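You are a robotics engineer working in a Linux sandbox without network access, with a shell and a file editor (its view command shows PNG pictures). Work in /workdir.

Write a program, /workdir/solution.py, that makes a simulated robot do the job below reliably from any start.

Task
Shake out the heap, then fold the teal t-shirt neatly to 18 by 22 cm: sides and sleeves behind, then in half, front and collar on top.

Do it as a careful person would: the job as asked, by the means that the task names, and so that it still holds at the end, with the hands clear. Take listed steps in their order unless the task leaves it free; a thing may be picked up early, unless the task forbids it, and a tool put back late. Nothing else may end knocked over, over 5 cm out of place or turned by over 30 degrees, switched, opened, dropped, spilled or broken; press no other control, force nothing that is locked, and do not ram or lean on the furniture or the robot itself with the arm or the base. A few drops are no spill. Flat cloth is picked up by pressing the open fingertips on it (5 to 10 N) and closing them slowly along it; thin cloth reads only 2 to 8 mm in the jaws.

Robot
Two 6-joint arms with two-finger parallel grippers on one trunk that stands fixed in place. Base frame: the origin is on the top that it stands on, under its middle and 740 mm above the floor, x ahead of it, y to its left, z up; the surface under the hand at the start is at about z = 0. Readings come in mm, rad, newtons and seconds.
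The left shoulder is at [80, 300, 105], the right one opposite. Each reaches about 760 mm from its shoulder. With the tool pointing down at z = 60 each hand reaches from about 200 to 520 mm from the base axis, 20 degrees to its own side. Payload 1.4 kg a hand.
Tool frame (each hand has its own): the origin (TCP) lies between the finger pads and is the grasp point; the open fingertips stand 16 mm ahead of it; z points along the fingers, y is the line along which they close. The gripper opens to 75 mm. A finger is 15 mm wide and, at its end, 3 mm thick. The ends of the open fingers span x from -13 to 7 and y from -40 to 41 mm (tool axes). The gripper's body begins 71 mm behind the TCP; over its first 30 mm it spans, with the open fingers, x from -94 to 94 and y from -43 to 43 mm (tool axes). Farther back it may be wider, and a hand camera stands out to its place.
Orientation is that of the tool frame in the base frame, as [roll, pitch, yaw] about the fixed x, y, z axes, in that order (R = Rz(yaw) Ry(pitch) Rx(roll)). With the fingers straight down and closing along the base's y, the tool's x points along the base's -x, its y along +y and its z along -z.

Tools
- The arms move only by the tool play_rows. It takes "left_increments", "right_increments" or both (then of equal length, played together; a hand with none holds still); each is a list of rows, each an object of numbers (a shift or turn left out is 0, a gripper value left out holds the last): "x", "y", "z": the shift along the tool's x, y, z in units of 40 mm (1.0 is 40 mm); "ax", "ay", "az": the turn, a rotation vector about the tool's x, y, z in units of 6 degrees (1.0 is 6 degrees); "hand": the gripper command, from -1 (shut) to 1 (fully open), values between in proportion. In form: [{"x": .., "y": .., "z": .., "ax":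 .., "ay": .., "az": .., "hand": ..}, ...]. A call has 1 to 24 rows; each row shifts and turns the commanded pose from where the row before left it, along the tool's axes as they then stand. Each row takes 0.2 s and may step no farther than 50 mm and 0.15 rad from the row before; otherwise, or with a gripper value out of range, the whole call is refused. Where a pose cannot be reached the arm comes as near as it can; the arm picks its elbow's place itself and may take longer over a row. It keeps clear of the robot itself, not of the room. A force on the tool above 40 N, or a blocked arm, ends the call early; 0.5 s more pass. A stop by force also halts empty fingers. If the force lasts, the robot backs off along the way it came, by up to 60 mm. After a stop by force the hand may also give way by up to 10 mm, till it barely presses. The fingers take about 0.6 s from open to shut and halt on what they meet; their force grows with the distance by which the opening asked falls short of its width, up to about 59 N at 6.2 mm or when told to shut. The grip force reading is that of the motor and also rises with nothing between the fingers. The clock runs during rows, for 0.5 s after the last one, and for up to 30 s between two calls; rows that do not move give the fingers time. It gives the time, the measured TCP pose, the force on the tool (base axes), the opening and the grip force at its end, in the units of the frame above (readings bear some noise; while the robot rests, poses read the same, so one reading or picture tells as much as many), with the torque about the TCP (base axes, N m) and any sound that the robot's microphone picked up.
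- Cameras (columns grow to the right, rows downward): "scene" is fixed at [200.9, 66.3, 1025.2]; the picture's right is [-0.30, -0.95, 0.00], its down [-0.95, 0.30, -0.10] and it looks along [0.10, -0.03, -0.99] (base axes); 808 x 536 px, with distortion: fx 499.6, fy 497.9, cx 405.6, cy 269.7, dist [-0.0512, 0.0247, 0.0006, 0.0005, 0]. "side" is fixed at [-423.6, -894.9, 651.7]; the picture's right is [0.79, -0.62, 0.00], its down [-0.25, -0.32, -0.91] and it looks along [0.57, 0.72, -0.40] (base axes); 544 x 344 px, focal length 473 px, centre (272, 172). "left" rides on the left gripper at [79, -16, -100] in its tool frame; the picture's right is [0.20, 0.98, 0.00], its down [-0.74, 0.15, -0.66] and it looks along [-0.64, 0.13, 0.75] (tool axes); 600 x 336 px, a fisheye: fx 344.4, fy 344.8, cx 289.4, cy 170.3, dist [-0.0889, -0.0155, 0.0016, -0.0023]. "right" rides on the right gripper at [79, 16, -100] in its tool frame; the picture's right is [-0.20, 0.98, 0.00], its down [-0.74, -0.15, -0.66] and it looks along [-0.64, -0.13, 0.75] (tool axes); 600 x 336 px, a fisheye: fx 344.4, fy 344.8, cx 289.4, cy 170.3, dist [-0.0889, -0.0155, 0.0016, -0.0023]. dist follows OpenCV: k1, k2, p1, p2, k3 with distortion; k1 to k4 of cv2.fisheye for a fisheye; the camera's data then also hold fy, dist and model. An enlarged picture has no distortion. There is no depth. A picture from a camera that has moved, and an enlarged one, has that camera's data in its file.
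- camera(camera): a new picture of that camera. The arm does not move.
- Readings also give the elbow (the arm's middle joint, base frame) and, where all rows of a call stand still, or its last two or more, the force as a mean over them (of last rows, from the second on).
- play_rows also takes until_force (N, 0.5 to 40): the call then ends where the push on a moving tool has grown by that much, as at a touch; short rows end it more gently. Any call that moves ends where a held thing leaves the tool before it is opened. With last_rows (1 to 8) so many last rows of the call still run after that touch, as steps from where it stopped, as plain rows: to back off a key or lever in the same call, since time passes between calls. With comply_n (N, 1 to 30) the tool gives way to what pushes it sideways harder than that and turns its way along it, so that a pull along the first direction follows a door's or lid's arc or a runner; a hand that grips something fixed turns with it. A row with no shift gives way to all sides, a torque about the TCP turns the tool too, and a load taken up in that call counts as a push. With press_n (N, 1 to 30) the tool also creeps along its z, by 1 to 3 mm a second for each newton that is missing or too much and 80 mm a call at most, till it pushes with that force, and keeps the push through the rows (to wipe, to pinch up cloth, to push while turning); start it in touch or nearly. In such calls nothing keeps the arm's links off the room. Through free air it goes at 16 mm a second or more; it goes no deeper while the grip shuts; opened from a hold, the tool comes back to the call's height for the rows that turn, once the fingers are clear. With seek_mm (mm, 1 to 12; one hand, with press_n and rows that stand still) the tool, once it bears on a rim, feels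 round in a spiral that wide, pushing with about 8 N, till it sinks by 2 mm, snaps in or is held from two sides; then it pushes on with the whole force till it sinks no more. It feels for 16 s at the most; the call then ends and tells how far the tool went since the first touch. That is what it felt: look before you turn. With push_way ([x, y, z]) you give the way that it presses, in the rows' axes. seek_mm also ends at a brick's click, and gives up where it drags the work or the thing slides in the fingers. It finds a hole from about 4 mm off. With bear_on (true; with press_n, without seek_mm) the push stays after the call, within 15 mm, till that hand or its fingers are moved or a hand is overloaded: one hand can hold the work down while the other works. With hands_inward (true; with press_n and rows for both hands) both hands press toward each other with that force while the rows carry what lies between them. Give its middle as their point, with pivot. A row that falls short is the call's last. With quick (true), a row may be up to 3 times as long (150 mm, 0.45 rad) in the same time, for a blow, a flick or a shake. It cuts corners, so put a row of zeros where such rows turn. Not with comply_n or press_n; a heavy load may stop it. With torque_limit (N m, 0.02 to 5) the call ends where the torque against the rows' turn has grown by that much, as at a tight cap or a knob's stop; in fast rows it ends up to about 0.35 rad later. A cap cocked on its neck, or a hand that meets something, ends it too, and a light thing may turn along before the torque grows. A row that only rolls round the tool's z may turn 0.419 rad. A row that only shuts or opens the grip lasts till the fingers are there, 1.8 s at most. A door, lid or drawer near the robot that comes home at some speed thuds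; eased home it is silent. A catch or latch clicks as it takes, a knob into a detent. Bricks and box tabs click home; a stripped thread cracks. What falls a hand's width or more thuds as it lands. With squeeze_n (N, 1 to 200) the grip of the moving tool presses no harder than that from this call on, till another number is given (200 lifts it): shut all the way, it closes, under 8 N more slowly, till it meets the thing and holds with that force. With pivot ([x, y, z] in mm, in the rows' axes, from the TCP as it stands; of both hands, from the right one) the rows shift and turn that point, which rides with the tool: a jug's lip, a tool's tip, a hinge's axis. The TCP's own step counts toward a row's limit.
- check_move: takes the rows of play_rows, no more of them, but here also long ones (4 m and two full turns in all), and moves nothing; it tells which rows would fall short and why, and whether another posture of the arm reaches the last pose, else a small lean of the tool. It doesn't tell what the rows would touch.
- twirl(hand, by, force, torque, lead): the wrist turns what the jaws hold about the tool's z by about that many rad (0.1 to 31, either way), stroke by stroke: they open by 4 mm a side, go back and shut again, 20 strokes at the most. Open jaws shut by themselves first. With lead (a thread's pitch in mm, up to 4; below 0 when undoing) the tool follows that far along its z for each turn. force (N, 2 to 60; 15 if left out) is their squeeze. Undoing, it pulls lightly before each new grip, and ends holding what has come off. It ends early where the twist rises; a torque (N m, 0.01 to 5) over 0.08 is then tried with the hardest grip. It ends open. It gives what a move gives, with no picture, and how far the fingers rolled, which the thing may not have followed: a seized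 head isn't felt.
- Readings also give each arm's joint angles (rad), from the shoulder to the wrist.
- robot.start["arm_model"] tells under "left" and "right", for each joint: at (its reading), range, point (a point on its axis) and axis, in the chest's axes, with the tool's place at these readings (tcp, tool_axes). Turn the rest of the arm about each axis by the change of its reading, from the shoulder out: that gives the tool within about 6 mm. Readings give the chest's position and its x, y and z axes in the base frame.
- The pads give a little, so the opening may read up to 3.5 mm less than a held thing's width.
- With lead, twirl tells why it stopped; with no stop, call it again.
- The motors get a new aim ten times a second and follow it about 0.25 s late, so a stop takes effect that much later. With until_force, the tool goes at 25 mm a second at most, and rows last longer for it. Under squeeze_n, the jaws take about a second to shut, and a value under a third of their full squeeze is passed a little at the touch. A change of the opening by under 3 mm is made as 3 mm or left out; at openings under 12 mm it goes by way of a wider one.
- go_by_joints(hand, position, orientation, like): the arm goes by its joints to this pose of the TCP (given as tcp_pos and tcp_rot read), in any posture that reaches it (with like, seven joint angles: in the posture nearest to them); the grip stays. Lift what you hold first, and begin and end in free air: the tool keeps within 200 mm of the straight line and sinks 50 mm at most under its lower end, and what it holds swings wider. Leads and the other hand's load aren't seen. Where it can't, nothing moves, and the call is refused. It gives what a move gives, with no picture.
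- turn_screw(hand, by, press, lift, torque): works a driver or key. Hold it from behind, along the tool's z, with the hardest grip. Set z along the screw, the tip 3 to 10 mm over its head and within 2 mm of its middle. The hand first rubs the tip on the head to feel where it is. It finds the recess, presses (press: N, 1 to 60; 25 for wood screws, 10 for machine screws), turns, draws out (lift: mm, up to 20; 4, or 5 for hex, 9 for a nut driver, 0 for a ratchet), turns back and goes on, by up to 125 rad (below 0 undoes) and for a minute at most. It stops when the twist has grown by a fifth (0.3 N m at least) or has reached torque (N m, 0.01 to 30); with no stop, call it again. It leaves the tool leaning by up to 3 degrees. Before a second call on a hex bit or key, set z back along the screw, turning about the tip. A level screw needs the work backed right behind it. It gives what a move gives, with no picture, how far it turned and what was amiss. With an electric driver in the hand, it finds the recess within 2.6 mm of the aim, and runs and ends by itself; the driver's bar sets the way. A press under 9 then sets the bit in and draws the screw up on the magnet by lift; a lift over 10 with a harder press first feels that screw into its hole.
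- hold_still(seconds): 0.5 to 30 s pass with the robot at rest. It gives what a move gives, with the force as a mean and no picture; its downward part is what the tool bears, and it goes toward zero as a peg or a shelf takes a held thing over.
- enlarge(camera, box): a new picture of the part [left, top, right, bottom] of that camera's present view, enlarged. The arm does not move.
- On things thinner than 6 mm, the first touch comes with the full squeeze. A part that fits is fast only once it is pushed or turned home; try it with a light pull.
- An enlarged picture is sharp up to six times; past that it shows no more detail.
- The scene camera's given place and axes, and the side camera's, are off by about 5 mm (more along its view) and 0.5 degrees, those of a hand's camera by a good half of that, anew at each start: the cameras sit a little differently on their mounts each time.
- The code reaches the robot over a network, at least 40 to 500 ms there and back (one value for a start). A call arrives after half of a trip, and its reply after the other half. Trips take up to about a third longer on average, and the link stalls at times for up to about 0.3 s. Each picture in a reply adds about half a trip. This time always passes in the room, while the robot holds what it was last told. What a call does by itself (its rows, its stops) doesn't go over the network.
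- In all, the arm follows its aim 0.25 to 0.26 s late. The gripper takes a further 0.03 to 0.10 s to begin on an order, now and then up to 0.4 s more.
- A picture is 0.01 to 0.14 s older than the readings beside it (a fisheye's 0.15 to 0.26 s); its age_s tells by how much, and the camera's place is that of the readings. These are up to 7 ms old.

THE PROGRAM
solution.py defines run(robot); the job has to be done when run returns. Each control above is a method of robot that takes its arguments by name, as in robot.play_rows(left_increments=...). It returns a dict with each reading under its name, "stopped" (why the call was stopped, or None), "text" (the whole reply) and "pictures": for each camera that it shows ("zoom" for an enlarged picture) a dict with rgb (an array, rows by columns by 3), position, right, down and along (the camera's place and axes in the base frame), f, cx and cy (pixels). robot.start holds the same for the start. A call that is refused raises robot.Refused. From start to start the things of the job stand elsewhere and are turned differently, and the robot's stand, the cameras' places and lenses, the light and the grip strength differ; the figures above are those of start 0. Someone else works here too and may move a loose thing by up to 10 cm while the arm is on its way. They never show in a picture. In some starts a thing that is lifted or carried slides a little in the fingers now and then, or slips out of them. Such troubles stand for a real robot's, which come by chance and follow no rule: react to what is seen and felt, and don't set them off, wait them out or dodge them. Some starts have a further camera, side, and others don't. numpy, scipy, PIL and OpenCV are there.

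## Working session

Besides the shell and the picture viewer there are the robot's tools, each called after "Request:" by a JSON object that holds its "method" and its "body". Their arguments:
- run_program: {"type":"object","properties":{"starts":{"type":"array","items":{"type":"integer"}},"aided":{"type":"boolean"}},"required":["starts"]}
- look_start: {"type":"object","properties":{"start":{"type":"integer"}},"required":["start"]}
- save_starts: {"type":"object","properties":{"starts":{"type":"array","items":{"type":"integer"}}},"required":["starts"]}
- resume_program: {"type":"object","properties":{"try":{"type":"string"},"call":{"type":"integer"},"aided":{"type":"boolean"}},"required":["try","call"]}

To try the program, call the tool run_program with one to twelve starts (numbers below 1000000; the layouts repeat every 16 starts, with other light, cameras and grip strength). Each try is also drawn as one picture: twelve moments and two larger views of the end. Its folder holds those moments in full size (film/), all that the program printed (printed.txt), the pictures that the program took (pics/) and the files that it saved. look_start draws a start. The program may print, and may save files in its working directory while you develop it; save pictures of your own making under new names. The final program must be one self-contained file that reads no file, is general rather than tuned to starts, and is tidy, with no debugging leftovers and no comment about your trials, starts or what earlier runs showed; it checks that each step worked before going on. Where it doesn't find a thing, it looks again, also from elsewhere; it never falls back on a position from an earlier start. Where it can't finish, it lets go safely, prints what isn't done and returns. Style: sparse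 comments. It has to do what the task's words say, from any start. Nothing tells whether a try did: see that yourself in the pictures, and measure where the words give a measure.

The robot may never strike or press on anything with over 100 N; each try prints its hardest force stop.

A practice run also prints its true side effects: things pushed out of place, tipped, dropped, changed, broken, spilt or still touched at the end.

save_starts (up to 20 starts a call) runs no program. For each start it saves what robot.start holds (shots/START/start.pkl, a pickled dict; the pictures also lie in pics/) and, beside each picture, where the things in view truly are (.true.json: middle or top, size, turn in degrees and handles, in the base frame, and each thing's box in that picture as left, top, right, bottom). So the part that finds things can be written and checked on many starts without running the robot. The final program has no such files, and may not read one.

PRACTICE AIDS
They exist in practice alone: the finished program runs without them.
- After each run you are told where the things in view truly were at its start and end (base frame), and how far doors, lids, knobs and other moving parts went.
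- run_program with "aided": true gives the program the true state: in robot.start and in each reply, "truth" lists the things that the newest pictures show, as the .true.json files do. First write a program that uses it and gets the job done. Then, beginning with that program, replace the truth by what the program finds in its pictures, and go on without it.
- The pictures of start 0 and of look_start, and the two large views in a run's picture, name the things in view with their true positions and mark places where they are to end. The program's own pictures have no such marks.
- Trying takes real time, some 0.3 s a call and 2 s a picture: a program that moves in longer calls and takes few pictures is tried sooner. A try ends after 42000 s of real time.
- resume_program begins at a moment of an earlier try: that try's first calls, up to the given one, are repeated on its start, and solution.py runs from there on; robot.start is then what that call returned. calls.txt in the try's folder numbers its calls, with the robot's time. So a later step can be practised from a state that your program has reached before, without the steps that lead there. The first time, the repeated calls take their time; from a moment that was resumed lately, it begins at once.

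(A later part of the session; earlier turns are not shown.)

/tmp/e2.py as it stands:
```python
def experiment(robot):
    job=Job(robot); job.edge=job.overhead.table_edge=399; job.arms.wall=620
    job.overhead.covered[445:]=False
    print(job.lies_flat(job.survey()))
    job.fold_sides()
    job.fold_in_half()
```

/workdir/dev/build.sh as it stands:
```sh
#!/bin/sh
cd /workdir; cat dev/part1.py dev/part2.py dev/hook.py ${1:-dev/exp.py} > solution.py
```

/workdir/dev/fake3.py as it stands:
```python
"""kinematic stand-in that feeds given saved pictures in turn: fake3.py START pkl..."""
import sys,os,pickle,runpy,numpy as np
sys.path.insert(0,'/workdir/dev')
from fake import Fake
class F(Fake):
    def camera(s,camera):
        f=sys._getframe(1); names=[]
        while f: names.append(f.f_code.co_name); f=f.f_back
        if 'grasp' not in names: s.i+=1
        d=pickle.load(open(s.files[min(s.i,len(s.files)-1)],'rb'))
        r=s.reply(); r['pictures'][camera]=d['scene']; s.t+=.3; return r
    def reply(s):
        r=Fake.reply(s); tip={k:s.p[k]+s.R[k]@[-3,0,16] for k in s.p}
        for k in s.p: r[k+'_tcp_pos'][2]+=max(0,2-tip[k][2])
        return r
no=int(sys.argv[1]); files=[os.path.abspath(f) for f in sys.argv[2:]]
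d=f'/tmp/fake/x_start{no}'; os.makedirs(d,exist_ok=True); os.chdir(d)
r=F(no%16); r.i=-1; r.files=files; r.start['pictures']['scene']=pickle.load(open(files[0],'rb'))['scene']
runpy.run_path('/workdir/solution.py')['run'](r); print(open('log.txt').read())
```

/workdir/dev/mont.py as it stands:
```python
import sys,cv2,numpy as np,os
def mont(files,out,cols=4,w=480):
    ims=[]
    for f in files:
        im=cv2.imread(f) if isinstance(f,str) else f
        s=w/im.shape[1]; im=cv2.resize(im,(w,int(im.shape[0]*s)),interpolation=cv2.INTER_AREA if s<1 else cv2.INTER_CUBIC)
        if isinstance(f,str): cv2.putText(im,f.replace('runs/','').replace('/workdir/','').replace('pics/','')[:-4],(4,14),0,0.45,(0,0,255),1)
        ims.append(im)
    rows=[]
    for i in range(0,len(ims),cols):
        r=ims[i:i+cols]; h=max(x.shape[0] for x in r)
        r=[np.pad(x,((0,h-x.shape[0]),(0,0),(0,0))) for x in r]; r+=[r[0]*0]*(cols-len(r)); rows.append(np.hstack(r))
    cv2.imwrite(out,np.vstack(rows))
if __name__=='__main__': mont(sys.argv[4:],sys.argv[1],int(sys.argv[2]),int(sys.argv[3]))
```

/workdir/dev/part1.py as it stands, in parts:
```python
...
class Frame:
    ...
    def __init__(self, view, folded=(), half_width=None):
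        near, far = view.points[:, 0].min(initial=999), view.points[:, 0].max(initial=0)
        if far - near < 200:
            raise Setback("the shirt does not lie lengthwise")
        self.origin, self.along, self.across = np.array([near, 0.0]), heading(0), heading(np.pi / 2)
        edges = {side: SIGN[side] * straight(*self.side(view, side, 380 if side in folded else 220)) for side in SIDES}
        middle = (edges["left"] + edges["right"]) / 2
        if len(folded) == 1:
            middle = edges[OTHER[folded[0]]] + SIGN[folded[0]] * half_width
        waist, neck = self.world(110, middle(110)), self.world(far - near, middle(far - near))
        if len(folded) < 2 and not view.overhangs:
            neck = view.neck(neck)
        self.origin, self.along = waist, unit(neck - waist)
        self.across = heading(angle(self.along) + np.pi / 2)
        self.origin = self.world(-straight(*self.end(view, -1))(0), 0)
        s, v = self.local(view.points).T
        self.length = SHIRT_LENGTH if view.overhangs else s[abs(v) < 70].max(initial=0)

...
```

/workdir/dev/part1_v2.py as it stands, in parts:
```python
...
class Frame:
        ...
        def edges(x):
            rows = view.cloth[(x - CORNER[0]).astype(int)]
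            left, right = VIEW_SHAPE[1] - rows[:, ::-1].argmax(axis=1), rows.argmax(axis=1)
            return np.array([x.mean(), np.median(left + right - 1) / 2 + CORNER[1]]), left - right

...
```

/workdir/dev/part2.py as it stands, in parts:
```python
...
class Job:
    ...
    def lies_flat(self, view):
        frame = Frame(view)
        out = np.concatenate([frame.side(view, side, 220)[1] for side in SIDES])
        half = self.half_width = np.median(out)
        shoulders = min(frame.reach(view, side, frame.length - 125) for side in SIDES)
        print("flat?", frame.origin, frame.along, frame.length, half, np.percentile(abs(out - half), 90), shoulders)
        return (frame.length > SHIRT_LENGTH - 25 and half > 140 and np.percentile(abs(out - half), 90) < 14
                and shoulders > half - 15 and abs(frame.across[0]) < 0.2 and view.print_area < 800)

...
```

```bash
cd /workdir; python3 - <<'E'
def sub(s,a,b):
    assert s.count(a)==1,(s.count(a),a); return s.replace(a,b)
p=open('dev/part1.py').read()
p=sub(p,'''        middle = (edges["left"] + edges["right"]) / 2
''','''        middle, self.half_width = (edges["left"] + edges["right"]) / 2, (edges["left"] - edges["right"]) / 2
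''')
open('dev/part1.py','w').write(p)
p=open('dev/part2.py').read()
p=sub(p,"        half = self.half_width = np.median(out)\n","        half, self.half_width = np.median(out), frame.half_width\n")
open('dev/part2.py','w').write(p)
E
sh dev/build.sh /tmp/e2.py; python3 dev/fake3.py 13 runs/027_start13/v{08,09,10,11,12,12,13,14}*.pkl 2>&1 | cut -c1-190 | grep -E "^frame|crease|edge"
sh dev/build.sh; for s in 13 15 10 5; do python3 dev/fake3.py $s runs/027_start$s/v*.pkl 2>&1 | cut -c1-170 | grep -E "^frame|crease|edge|FAKE|\? |setback|Error|folded" | head -20; done; cp dev/part1.py dev/part1_v6.py; cp dev/part2.py dev/part2_v6.py
```

```text
frame [86.33  2.5 ] [ 1.   -0.01] 428.0
   edge {'left': np.float64(201.5782844330236), 'right': np.float64(144.94861731711234)} line {'left': 87.0, 'right': 87.0}
frame [79.69  6.39] [ 1.   -0.01] 428.0
   crease left [72. 74. 78. 81. 85. 86. 89. 90. 90. 90. 91. 90. 97.]
   edge {'right': np.float64(172.7575745225032), 'left': np.float64(141.78298478776438)} line {'right': np.float64(80.0), 'left': np.float64(92.0)}
frame [81.16 17.28] [ 1.   -0.01] 428.0
   crease left [72. 79. 86. 90. 91. 93. 93. 91. 91. 90. 88. 89. 89.]
   crease right [93. 91. 82. 78. 87. 88. 90. 91. 90. 90. 90. 90. 91.]
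flat? [86.38  2.82] [ 1.   -0.01] 429.9662893277491 149.2985602396539 6.77433469117166 172.7901431232485
frame [86.35  2.98] [ 1.   -0.02] 429.88300298668713
   edge {'left': np.float64(197.7433979323711), 'right': np.float64(144.65608695125712)} line {'left': 87.0, 'right': 87.0}
frame [79.76  5.74] [ 1.   -0.01] 429.9171338952485
   crease left [ 72.  75.  78.  81.  85.  86.  88.  90.  90.  89.  90.  89.  95.  97. 102.]
   edge {'right': np.float64(173.83814558066865), 'left': np.float64(141.43669969959504)} line {'right': np.float64(80.0), 'left': np.float64(92.0)}
frame [80.91 17.01] [ 1.   -0.02] 428.44918191443213
   crease left [72. 80. 86. 91. 92. 93. 94. 92. 91. 91. 89. 90. 90. 90. 92.]
   crease right [93. 90. 82. 77. 86. 88. 89. 90. 90. 89. 90. 90. 90. 92. 91.]
folded 200.6299591064453 228.82855224609375 0.917406351812617 4805 72.12489168102785
setback: it measures 20.1 by 22.9 cm, or is uneven
flat? [79.89 -3.43] [1.   0.03] 428.0817128085433 153.46319485426034 6.602935639003931 185.46350650730196
frame [79.89 -3.42] [1.   0.03] 428.0810998597518
   edge {'left': np.float64(202.71928004479693), 'right': np.float64(155.1661472114395)} line {'left': 87.0, 'right': 87.0}
frame [70.53 -2.34] [1.   0.04] 432.16756777297695
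   crease left [84. 84. 85. 87. 89. 91. 92. 92. 92. 92. 91. 91. 90. 89. 85. 82.]
   edge {'right': np.float64(186.1867131152769), 'left': np.float64(144.15826310771135)} line {'right': np.float64(83.77582967422421), 'left': np.float64(85.6931844018130
frame [69.07 -9.53] [1.   0.05] 429.1203249372681
   crease left [82. 81. 83. 85. 87. 87. 88. 89. 90. 90. 89. 88. 88. 88. 86.]
   crease right [84. 84. 83. 85. 87. 87. 88. 88. 89. 88. 86. 86. 88. 91. 91.]
folded 187.9625244140625 231.0476531982422 0.9716935696148249 4366 63.0317380372777
The shirt is shaken out and folded.
setback: the place to pinch is out of reach
setback: the place to pinch is out of reach
setback: the place to pinch is out of reach
setback: the place to pinch is out of reach
flat? [67.21  3.76] [1.   0.01] 429.13533014705706 154.3853998304029 5.4731002448152 184.75263436966418
frame [ 64.  -46.9] [0.99 0.13] 440.9348847697035
   edge {'left': np.float64(88.52678324705164), 'right': np.float64(136.42409332919328)} line {'left': np.float64(80.0), 'right': np.float64(80.0)}
    ? arms apart (12, 'row', 7, 'balls', 9, 6)
    ? arms apart (12, 'row', 7, 'balls', 9, 6)
frame [59.  66.6] [ 1.   -0.02] 429.11181898717257
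   crease left [22. 28. 10. 11. 11. 11. 12. 12. 14. 14. 13. 15. 14. 15. 15.]
setback: the left side is not folded straight
```

Request:
{"method": "run_program", "body": {"starts": [34,50,35,26,21,22,24,28], "aided": true}}

```text
start 34: the program ran to its end; ended at 262 s after 127 calls; force stops 0; side effects: none; picture: runs/029_start34/film.png
truly, at the start (base frame, mm): teal t-shirt middle [167.0, 102.0, 32.0], its own corners (two of the hem, then the upper outer ends) [[201.0, 117.0, 2.0], [168.0, 66.0, 1.0], [158.0, 7.0, 1.0], [144.0, 161.0, 1.0]], the middle of its top edge [144.0, 86.0, 61.0], 19% lying open; beige diamond middle [240.0, 517.0, 8.0], turned 86.0 degrees; beige diamond middle [165.0, 517.0, 8.0], turned 112.0 degrees; beige diamond middle [240.0, 602.0, 8.0], turned 110.0 degrees; black diamond middle [90.0, 517.0, 17.0], turned 74.0 degrees; black diamond middle [165.0, 602.0, 17.0], turned 69.0 degrees; gold diamond middle [90.0, 602.0, 13.0], turned 116.0 degrees
truly, at the end (base frame, mm): teal t-shirt middle [249.0, 12.0, 5.0], its own corners (two of the hem, then the upper outer ends) [[144.0, -139.0, 2.0], [70.0, 127.0, 2.0], [338.0, 249.0, 14.0], [378.0, -180.0, 7.0]], the middle of its top edge [422.0, 20.0, -27.0], 78% lying open; small blue pot middle [205.0, -127.0, -281.0], turned 90.0 degrees; candle cup middle [195.0, -217.0, -289.0], turned 90.0 degrees; ball foot middle [195.0, -289.0, -279.0], turned 90.0 degrees; ball foot middle [195.0, -334.0, -279.0], turned 90.0 degrees; large red pot middle [85.0, -217.0, -273.0], turned 90.0 degrees

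start 50: the program ran to its end; ended at 261 s after 116 calls; force stops 0; side effects: tee is still touched; picture: runs/029_start50/film.png
truly, at the start (base frame, mm): teal t-shirt middle [167.0, 102.0, 32.0], its own corners (two of the hem, then the upper outer ends) [[201.0, 117.0, 2.0], [168.0, 66.0, 1.0], [158.0, 7.0, 1.0], [144.0, 161.0, 1.0]], the middle of its top edge [144.0, 86.0, 61.0], 19% lying open; beige diamond middle [240.0, 517.0, 8.0], turned 86.0 degrees; beige diamond middle [165.0, 517.0, 8.0], turned 112.0 degrees; beige diamond middle [240.0, 602.0, 8.0], turned 110.0 degrees; black diamond middle [90.0, 517.0, 17.0], turned 74.0 degrees; black diamond middle [165.0, 602.0, 17.0], turned 69.0 degrees; gold diamond middle [90.0, 602.0, 13.0], turned 116.0 degrees
truly, at the end (base frame, mm): teal t-shirt middle [292.0, -53.0, 21.0], its own corners (two of the hem, then the upper outer ends) [[232.0, 32.0, 20.0], [187.0, 125.0, 2.0], [351.0, 118.0, 15.0], [282.0, -305.0, 105.0]], the middle of its top edge [269.0, -108.0, 2.0], 42% lying open; beige diamond middle [165.0, 517.0, 8.0], turned 112.0 degrees; black diamond middle [90.0, 517.0, 17.0], turned 74.0 degrees; beige diamond middle [240.0, 517.0, 8.0], turned 86.0 degrees

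start 35: the program ran to its end; ended at 212 s after 117 calls; force stops 0; side effects: none; picture: runs/029_start35/film.png
truly, at the start (base frame, mm): teal t-shirt middle [181.0, -108.0, 32.0], its own corners (two of the hem, then the upper outer ends) [[152.0, -131.0, 2.0], [171.0, -74.0, 1.0], [165.0, -13.0, 1.0], [218.0, -159.0, 1.0]], the middle of its top edge [200.0, -87.0, 61.0], 19% lying open; black diamond middle [210.0, -517.0, 17.0], turned -106.0 degrees; beige diamond middle [135.0, -517.0, 8.0], turned -68.0 degrees; gold diamond middle [210.0, -602.0, 13.0], turned -64.0 degrees; black diamond middle [135.0, -602.0, 17.0], turned -111.0 degrees; beige diamond middle [60.0, -517.0, 8.0], turned -94.0 degrees
truly, at the end (base frame, mm): teal t-shirt middle [187.0, -12.0, 14.0], its own corners (two of the hem, then the upper outer ends) [[74.0, -28.0, 17.0], [79.0, 22.0, 12.0], [203.0, 69.0, 10.0], [188.0, -80.0, 14.0]], the middle of its top edge [86.0, 4.0, 8.0], 27% lying open; black diamond middle [210.0, -517.0, 17.0], turned -106.0 degrees; beige diamond middle [135.0, -517.0, 8.0], turned -68.0 degrees; gold diamond middle [210.0, -602.0, 13.0], turned -64.0 degrees; black diamond middle [135.0, -602.0, 17.0], turned -111.0 degrees; beige diamond middle [60.0, -517.0, 8.0], turned -94.0 degrees; beige diamond middle [60.0, -602.0, 8.0], turned -70.0 degrees

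start 26: the program ran to its end; ended at 216 s after 116 calls; force stops 0; side effects: none; picture: runs/029_start26/film.png
truly, at the start (base frame, mm): teal t-shirt middle [201.0, -148.0, 32.0], its own corners (two of the hem, then the upper outer ends) [[169.0, -168.0, 2.0], [195.0, -113.0, 1.0], [197.0, -53.0, 1.0], [231.0, -204.0, 1.0]], the middle of its top edge [222.0, -130.0, 61.0], 19% lying open; black diamond middle [210.0, -517.0, 17.0], turned -106.0 degrees; beige diamond middle [135.0, -517.0, 8.0], turned -68.0 degrees; gold diamond middle [210.0, -602.0, 13.0], turned -64.0 degrees; black diamond middle [135.0, -602.0, 17.0], turned -111.0 degrees; beige diamond middle [60.0, -517.0, 8.0], turned -94.0 degrees
truly, at the end (base frame, mm): teal t-shirt middle [186.0, -15.0, 16.0], its own corners (two of the hem, then the upper outer ends) [[70.0, -34.0, 12.0], [81.0, 31.0, 14.0], [179.0, 33.0, 11.0], [220.0, -57.0, 9.0]], the middle of its top edge [86.0, -14.0, 11.0], 26% lying open; black diamond middle [210.0, -517.0, 17.0], turned -106.0 degrees; beige diamond middle [135.0, -517.0, 8.0], turned -68.0 degrees; gold diamond middle [210.0, -602.0, 13.0], turned -64.0 degrees; black diamond middle [135.0, -602.0, 17.0], turned -111.0 degrees; beige diamond middle [60.0, -517.0, 8.0], turned -94.0 degrees; beige diamond middle [60.0, -602.0, 8.0], turned -70.0 degrees

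start 21: the program ran to its end; ended at 203 s after 117 calls; force stops 0; side effects: none; picture: runs/029_start21/film.png
truly, at the start (base frame, mm): teal t-shirt middle [147.0, -104.0, 32.0], its own corners (two of the hem, then the upper outer ends) [[129.0, -137.0, 2.0], [125.0, -77.0, 1.0], [96.0, -23.0, 1.0], [201.0, -137.0, 1.0]], the middle of its top edge [156.0, -78.0, 61.0], 19% lying open; black diamond middle [210.0, -517.0, 17.0], turned -106.0 degrees; beige diamond middle [135.0, -517.0, 8.0], turned -68.0 degrees; gold diamond middle [210.0, -602.0, 13.0], turned -64.0 degrees; black diamond middle [135.0, -602.0, 17.0], turned -111.0 degrees; beige diamond middle [60.0, -517.0, 8.0], turned -94.0 degrees
truly, at the end (base frame, mm): teal t-shirt middle [191.0, -12.0, 14.0], its own corners (two of the hem, then the upper outer ends) [[72.0, -32.0, 20.0], [75.0, 19.0, 26.0], [181.0, 64.0, 21.0], [218.0, -11.0, 9.0]], the middle of its top edge [104.0, 16.0, 13.0], 27% lying open; black diamond middle [210.0, -517.0, 17.0], turned -106.0 degrees; beige diamond middle [135.0, -517.0, 8.0], turned -68.0 degrees; gold diamond middle [210.0, -602.0, 13.0], turned -64.0 degrees; black diamond middle [135.0, -602.0, 17.0], turned -111.0 degrees; beige diamond middle [60.0, -517.0, 8.0], turned -94.0 degrees; beige diamond middle [60.0, -602.0, 8.0], turned -70.0 degrees

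start 22: the program ran to its end; ended at 304 s after 137 calls; force stops 0; side effects: tee is still touched; picture: runs/029_start22/film.png
truly, at the start (base frame, mm): teal t-shirt middle [278.0, -152.0, 32.0], its own corners (two of the hem, then the upper outer ends) [[251.0, -178.0, 2.0], [265.0, -119.0, 1.0], [254.0, -59.0, 1.0], [320.0, -200.0, 1.0]], the middle of its top edge [295.0, -129.0, 61.0], 19% lying open; black diamond middle [260.0, -567.0, 17.0], turned -106.0 degrees; beige diamond middle [185.0, -567.0, 8.0], turned -68.0 degrees; gold diamond middle [260.0, -652.0, 13.0], turned -64.0 degrees; beige diamond middle [110.0, -567.0, 8.0], turned -94.0 degrees; black diamond middle [185.0, -652.0, 17.0], turned -111.0 degrees
truly, at the end (base frame, mm): teal t-shirt middle [455.0, -29.0, 31.0], its own corners (two of the hem, then the upper outer ends) [[462.0, -220.0, 52.0], [294.0, -16.0, 7.0], [447.0, 215.0, 58.0], [448.0, -215.0, 52.0]], the middle of its top edge [409.0, -8.0, 16.0], 41% lying open; black diamond middle [260.0, -567.0, 17.0], turned -106.0 degrees

start 24: the program ran to its end; ended at 286 s after 120 calls; force stops 0; side effects: tee is still touched; picture: runs/029_start24/film.png
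truly, at the start (base frame, mm): teal t-shirt middle [247.0, -126.0, 32.0], its own corners (two of the hem, then the upper outer ends) [[230.0, -159.0, 2.0], [224.0, -100.0, 1.0], [194.0, -47.0, 1.0], [302.0, -158.0, 1.0]], the middle of its top edge [256.0, -99.0, 61.0], 19% lying open; black diamond middle [260.0, -567.0, 17.0], turned -106.0 degrees; beige diamond middle [185.0, -567.0, 8.0], turned -68.0 degrees; gold diamond middle [260.0, -652.0, 13.0], turned -64.0 degrees; beige diamond middle [110.0, -567.0, 8.0], turned -94.0 degrees; black diamond middle [185.0, -652.0, 17.0], turned -111.0 degrees
truly, at the end (base frame, mm): teal t-shirt middle [378.0, 0.0, 20.0], its own corners (two of the hem, then the upper outer ends) [[353.0, -188.0, 14.0], [398.0, -142.0, 12.0], [466.0, 187.0, 66.0], [219.0, -83.0, 1.0]], the middle of its top edge [335.0, 137.0, 4.0], 59% lying open; black diamond middle [260.0, -567.0, 17.0], turned -106.0 degrees

start 28: the program ran to its end; ended at 263 s after 123 calls; force stops 0; side effects: tee is still touched; picture: runs/029_start28/film.png
truly, at the start (base frame, mm): teal t-shirt middle [296.0, -190.0, 32.0], its own corners (two of the hem, then the upper outer ends) [[263.0, -207.0, 2.0], [292.0, -155.0, 1.0], [298.0, -94.0, 1.0], [322.0, -247.0, 1.0]], the middle of its top edge [318.0, -172.0, 61.0], 19% lying open; black diamond middle [260.0, -567.0, 17.0], turned -106.0 degrees; beige diamond middle [185.0, -567.0, 8.0], turned -68.0 degrees; gold diamond middle [260.0, -652.0, 13.0], turned -64.0 degrees; beige diamond middle [110.0, -567.0, 8.0], turned -94.0 degrees; black diamond middle [185.0, -652.0, 17.0], turned -111.0 degrees
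truly, at the end (base frame, mm): teal t-shirt middle [292.0, 15.0, 5.0], its own corners (two of the hem, then the upper outer ends) [[74.0, -155.0, 3.0], [76.0, 132.0, 2.0], [335.0, 211.0, 6.0], [376.0, -148.0, 6.0]], the middle of its top edge [487.0, 30.0, 2.0], 91% lying open; black diamond middle [260.0, -567.0, 17.0], turned -106.0 degrees; beige diamond middle [185.0, -567.0, 8.0], turned -68.0 degrees; beige diamond middle [110.0, -567.0, 8.0], turned -94.0 degrees; gold diamond middle [260.0, -652.0, 13.0], turned -64.0 degrees; black diamond middle [185.0, -652.0, 17.0], turned -111.0 degrees; beige diamond middle [110.0, -652.0, 8.0], turned -70.0 degrees
```

```bash
cd /workdir; ls runs | tail -20; cat > dev/seq.sh <<'E'
#!/bin/sh
for d in "$@"; do echo -n "$(basename $d): "; grep -E "^#[0-9]+ +v[0-9]+_|^fit|setback|^folded|^flat|refused|Timeout$" $d/log.txt | awk '/^fit/{printf "(%.2f,%d) ",$2,$3; next} /setback/{sub(/setback: /,""); printf "[!%s] ",substr($0,1,42); next} /^folded/{printf "<%dx%d %.2f %d> ",$2,$3,$4,$5; next} /^flat/{printf "flat? "; next} /refused/{printf "x"; next} /Timeout/{printf "TIMEOUT"; next} {n=substr($2,2,2); sub(/v[0-9]+_/,"",$2); printf "%s%s:%d ",n,substr($2,1,1) substr($2,6,1),$4/1000}'; echo; done
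E
sh dev/seq.sh runs/029_*
```

```text
026_start3
026_start4
026_start7
026_start8
027_start10
027_start13
027_start15
027_start18
027_start19
027_start2
027_start3
027_start5
029_start21
029_start22
029_start24
029_start26
029_start28
029_start34
029_start35
029_start50
029_start21: 01th:25 02tt:53 03sd:62 (0.76,226) 04rp:59 05sd:66 (0.76,188) 06rp:63 07sd:40 (0.78,228) 08tt:46 09tt:49 10sd:74 (0.73,229) 11rp:74 12sd:90 (0.98,232) 13th:91 14ly:115 15ly:139 flat? 16fs:139 17fs:108 18fi:72 19ts:72 20fi:72 21c_:33 <193x223 0.95 5225> 
029_start22: 01th:27 02tt:58 03sd:71 (0.75,227) 04rp:68 05sd:83 (0.84,191) 06rp:81 07sd:45 (0.76,229) 08tt:56 09tt:49 10sd:83 (0.74,229) 11rp:83 12sd:95 (0.97,222) 13th:96 14ly:107 15ly:134 flat? 16fs:134 17fs:101 18fi:72 19ts:72 20fi:70 21c_:29 <179x207 0.98 6071> [!forced] 22th:29 23tt:32 24tt:50 25sd:68 (0.79,217) TIMEOUT
029_start24: 01th:27 02tt:63 03sd:69 (0.72,219) 04rp:69 05sd:89 (0.96,194) 06th:89 07ly:104 08ly:130 flat? 09fs:130 10fs:108 [!forced] 11th:71 12tt:56 13sd:73 (0.57,191) 14rp:73 15sd:56 (0.72,196) 16rp:55 17sd:39 (0.66,183) 18tt:58 19tt:61 20sd:76 (0.53,191) 21rp:75 22sd:93 (0.66,188) TIMEOUT
029_start26: 01th:25 02tt:43 03sd:60 (0.72,219) 04rp:59 05sd:64 (0.85,183) 06rp:61 07sd:35 (0.73,224) 08tt:37 09tt:55 10sd:78 (0.75,226) 11rp:77 12sd:85 (0.98,211) 13th:90 14ly:108 15ly:130 flat? 16fs:130 17fs:101 18fi:69 19ts:69 20fi:66 21c_:28 <183x211 0.96 6742> 
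029_start28: 01l:27 02l:26 03l:42 04l:82 (0.71,218) 05l:74 06l:100 (0.97,212) 07l:101 08l:64 09l:110 10ta:54 [!a move ended early: left hand out of reach] [!a move ended early: right hand out of reac] [!a move ended early: right hand out of reac] [!a move ended early: right hand out of reac] [!a move ended early: right hand out of reac] [!a move ended early: right hand out of reac] [!a move ended early: right hand out of reac] [!a move ended early: right hand out of reac] [!a move ended early: right hand out of reac] [!a move ended early: right hand out of reac] [!a move ended early: right hand out of reac] [!a move ended early: right hand out of reac] [!a move ended early: right hand out of reac] [!a move ended early: right hand out of reac] [!a move ended early: right hand out of reac] [!a move ended early: right hand out of reac] [!a move ended early: right hand out of reac] [!a move ended early: right hand out of reac] [!a move ended early: right hand out of reac] [!a move ended early: right hand out of reac] [!a move ended early: right hand out of reac] [!a move ended early: right hand out of reac] [!a move ended early: right hand out of reac] [!a move ended early: right hand out of reac] [!a move ended early: right hand out of reac] [!a move ended early: right hand out of reac] [!a move ended early: right hand out of reac] [!a move ended early: right hand out of reac] [!a move ended early: right hand out of reac] [!a move ended early: right hand out of reac] [!a move ended early: right hand out of reac] [!a move ended early: right hand out of reac] [!a move ended early: right hand out of reac] [!a move ended early: right hand out of reac] [!the shirt could not be spread out] 11th:70 12tt:50 13sd:77 (0.71,192) 14rp:80 15sd:93 (0.97,175) 16th:92 17ly:107 [!a move ended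 early: left hand out of reach] 18th:137 TIMEOUT
029_start34: 01th:25 02tt:37 03sd:61 (0.74,218) 04rp:64 05sd:56 (0.97,210) 06th:64 07ly:90 08ly:107 flat? 09fs:107 10fs:82 [!the left side is not folded straight] 11th:82 12tt:45 13sd:60 (0.77,197) 14rp:65 15sd:26 (0.64,161) 16tt:39 [!a move ended early: stopped in row 12 (rig] 17th:41 18tt:44 19sd:65 (0.89,209) 20th:71 21ly:93 22ly:111 flat? 23th:111 TIMEOUT
029_start35: 01th:26 02tt:46 03sd:62 (0.74,218) 04rp:56 05sd:68 (0.77,183) 06rp:63 07sd:38 (0.75,228) 08tt:33 09tt:55 10sd:76 (0.74,229) 11rp:74 12sd:91 (0.96,232) 13th:91 14ly:113 15ly:135 flat? 16fs:135 17fs:106 18fi:74 19ts:74 20fi:73 21c_:32 <193x213 0.97 6440> 
029_start50: 01th:25 02tt:41 03sd:62 (0.70,234) 04rp:61 05sd:50 (0.88,200) 06th:55 07ly:85 08ly:106 flat? 09fs:106 10fs:83 [!a move ended early: right hand out of reac] 11fs:82 [!the left side is not folded straight] 12th:82 13tt:43 14tt:76 15sd:67 (0.65,237) 16rp:67 17sd:59 (0.65,195) 18rp:63 19sd:57 (0.71,245) 20tt:61 TIMEOUT
```

```bash
cd /workdir; python3 dev/mont.py /tmp/a.png 5 420 $(for s in 21 22 26 35; do ls runs/029_start$s/v0[34567]*.jpg; done); python3 dev/top.py /tmp/b.png 4 runs/029_start{21,22,26,35}/v18*.pkl runs/029_start{21,22,26,35}/v21*.pkl
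```

```text
(no output)
```

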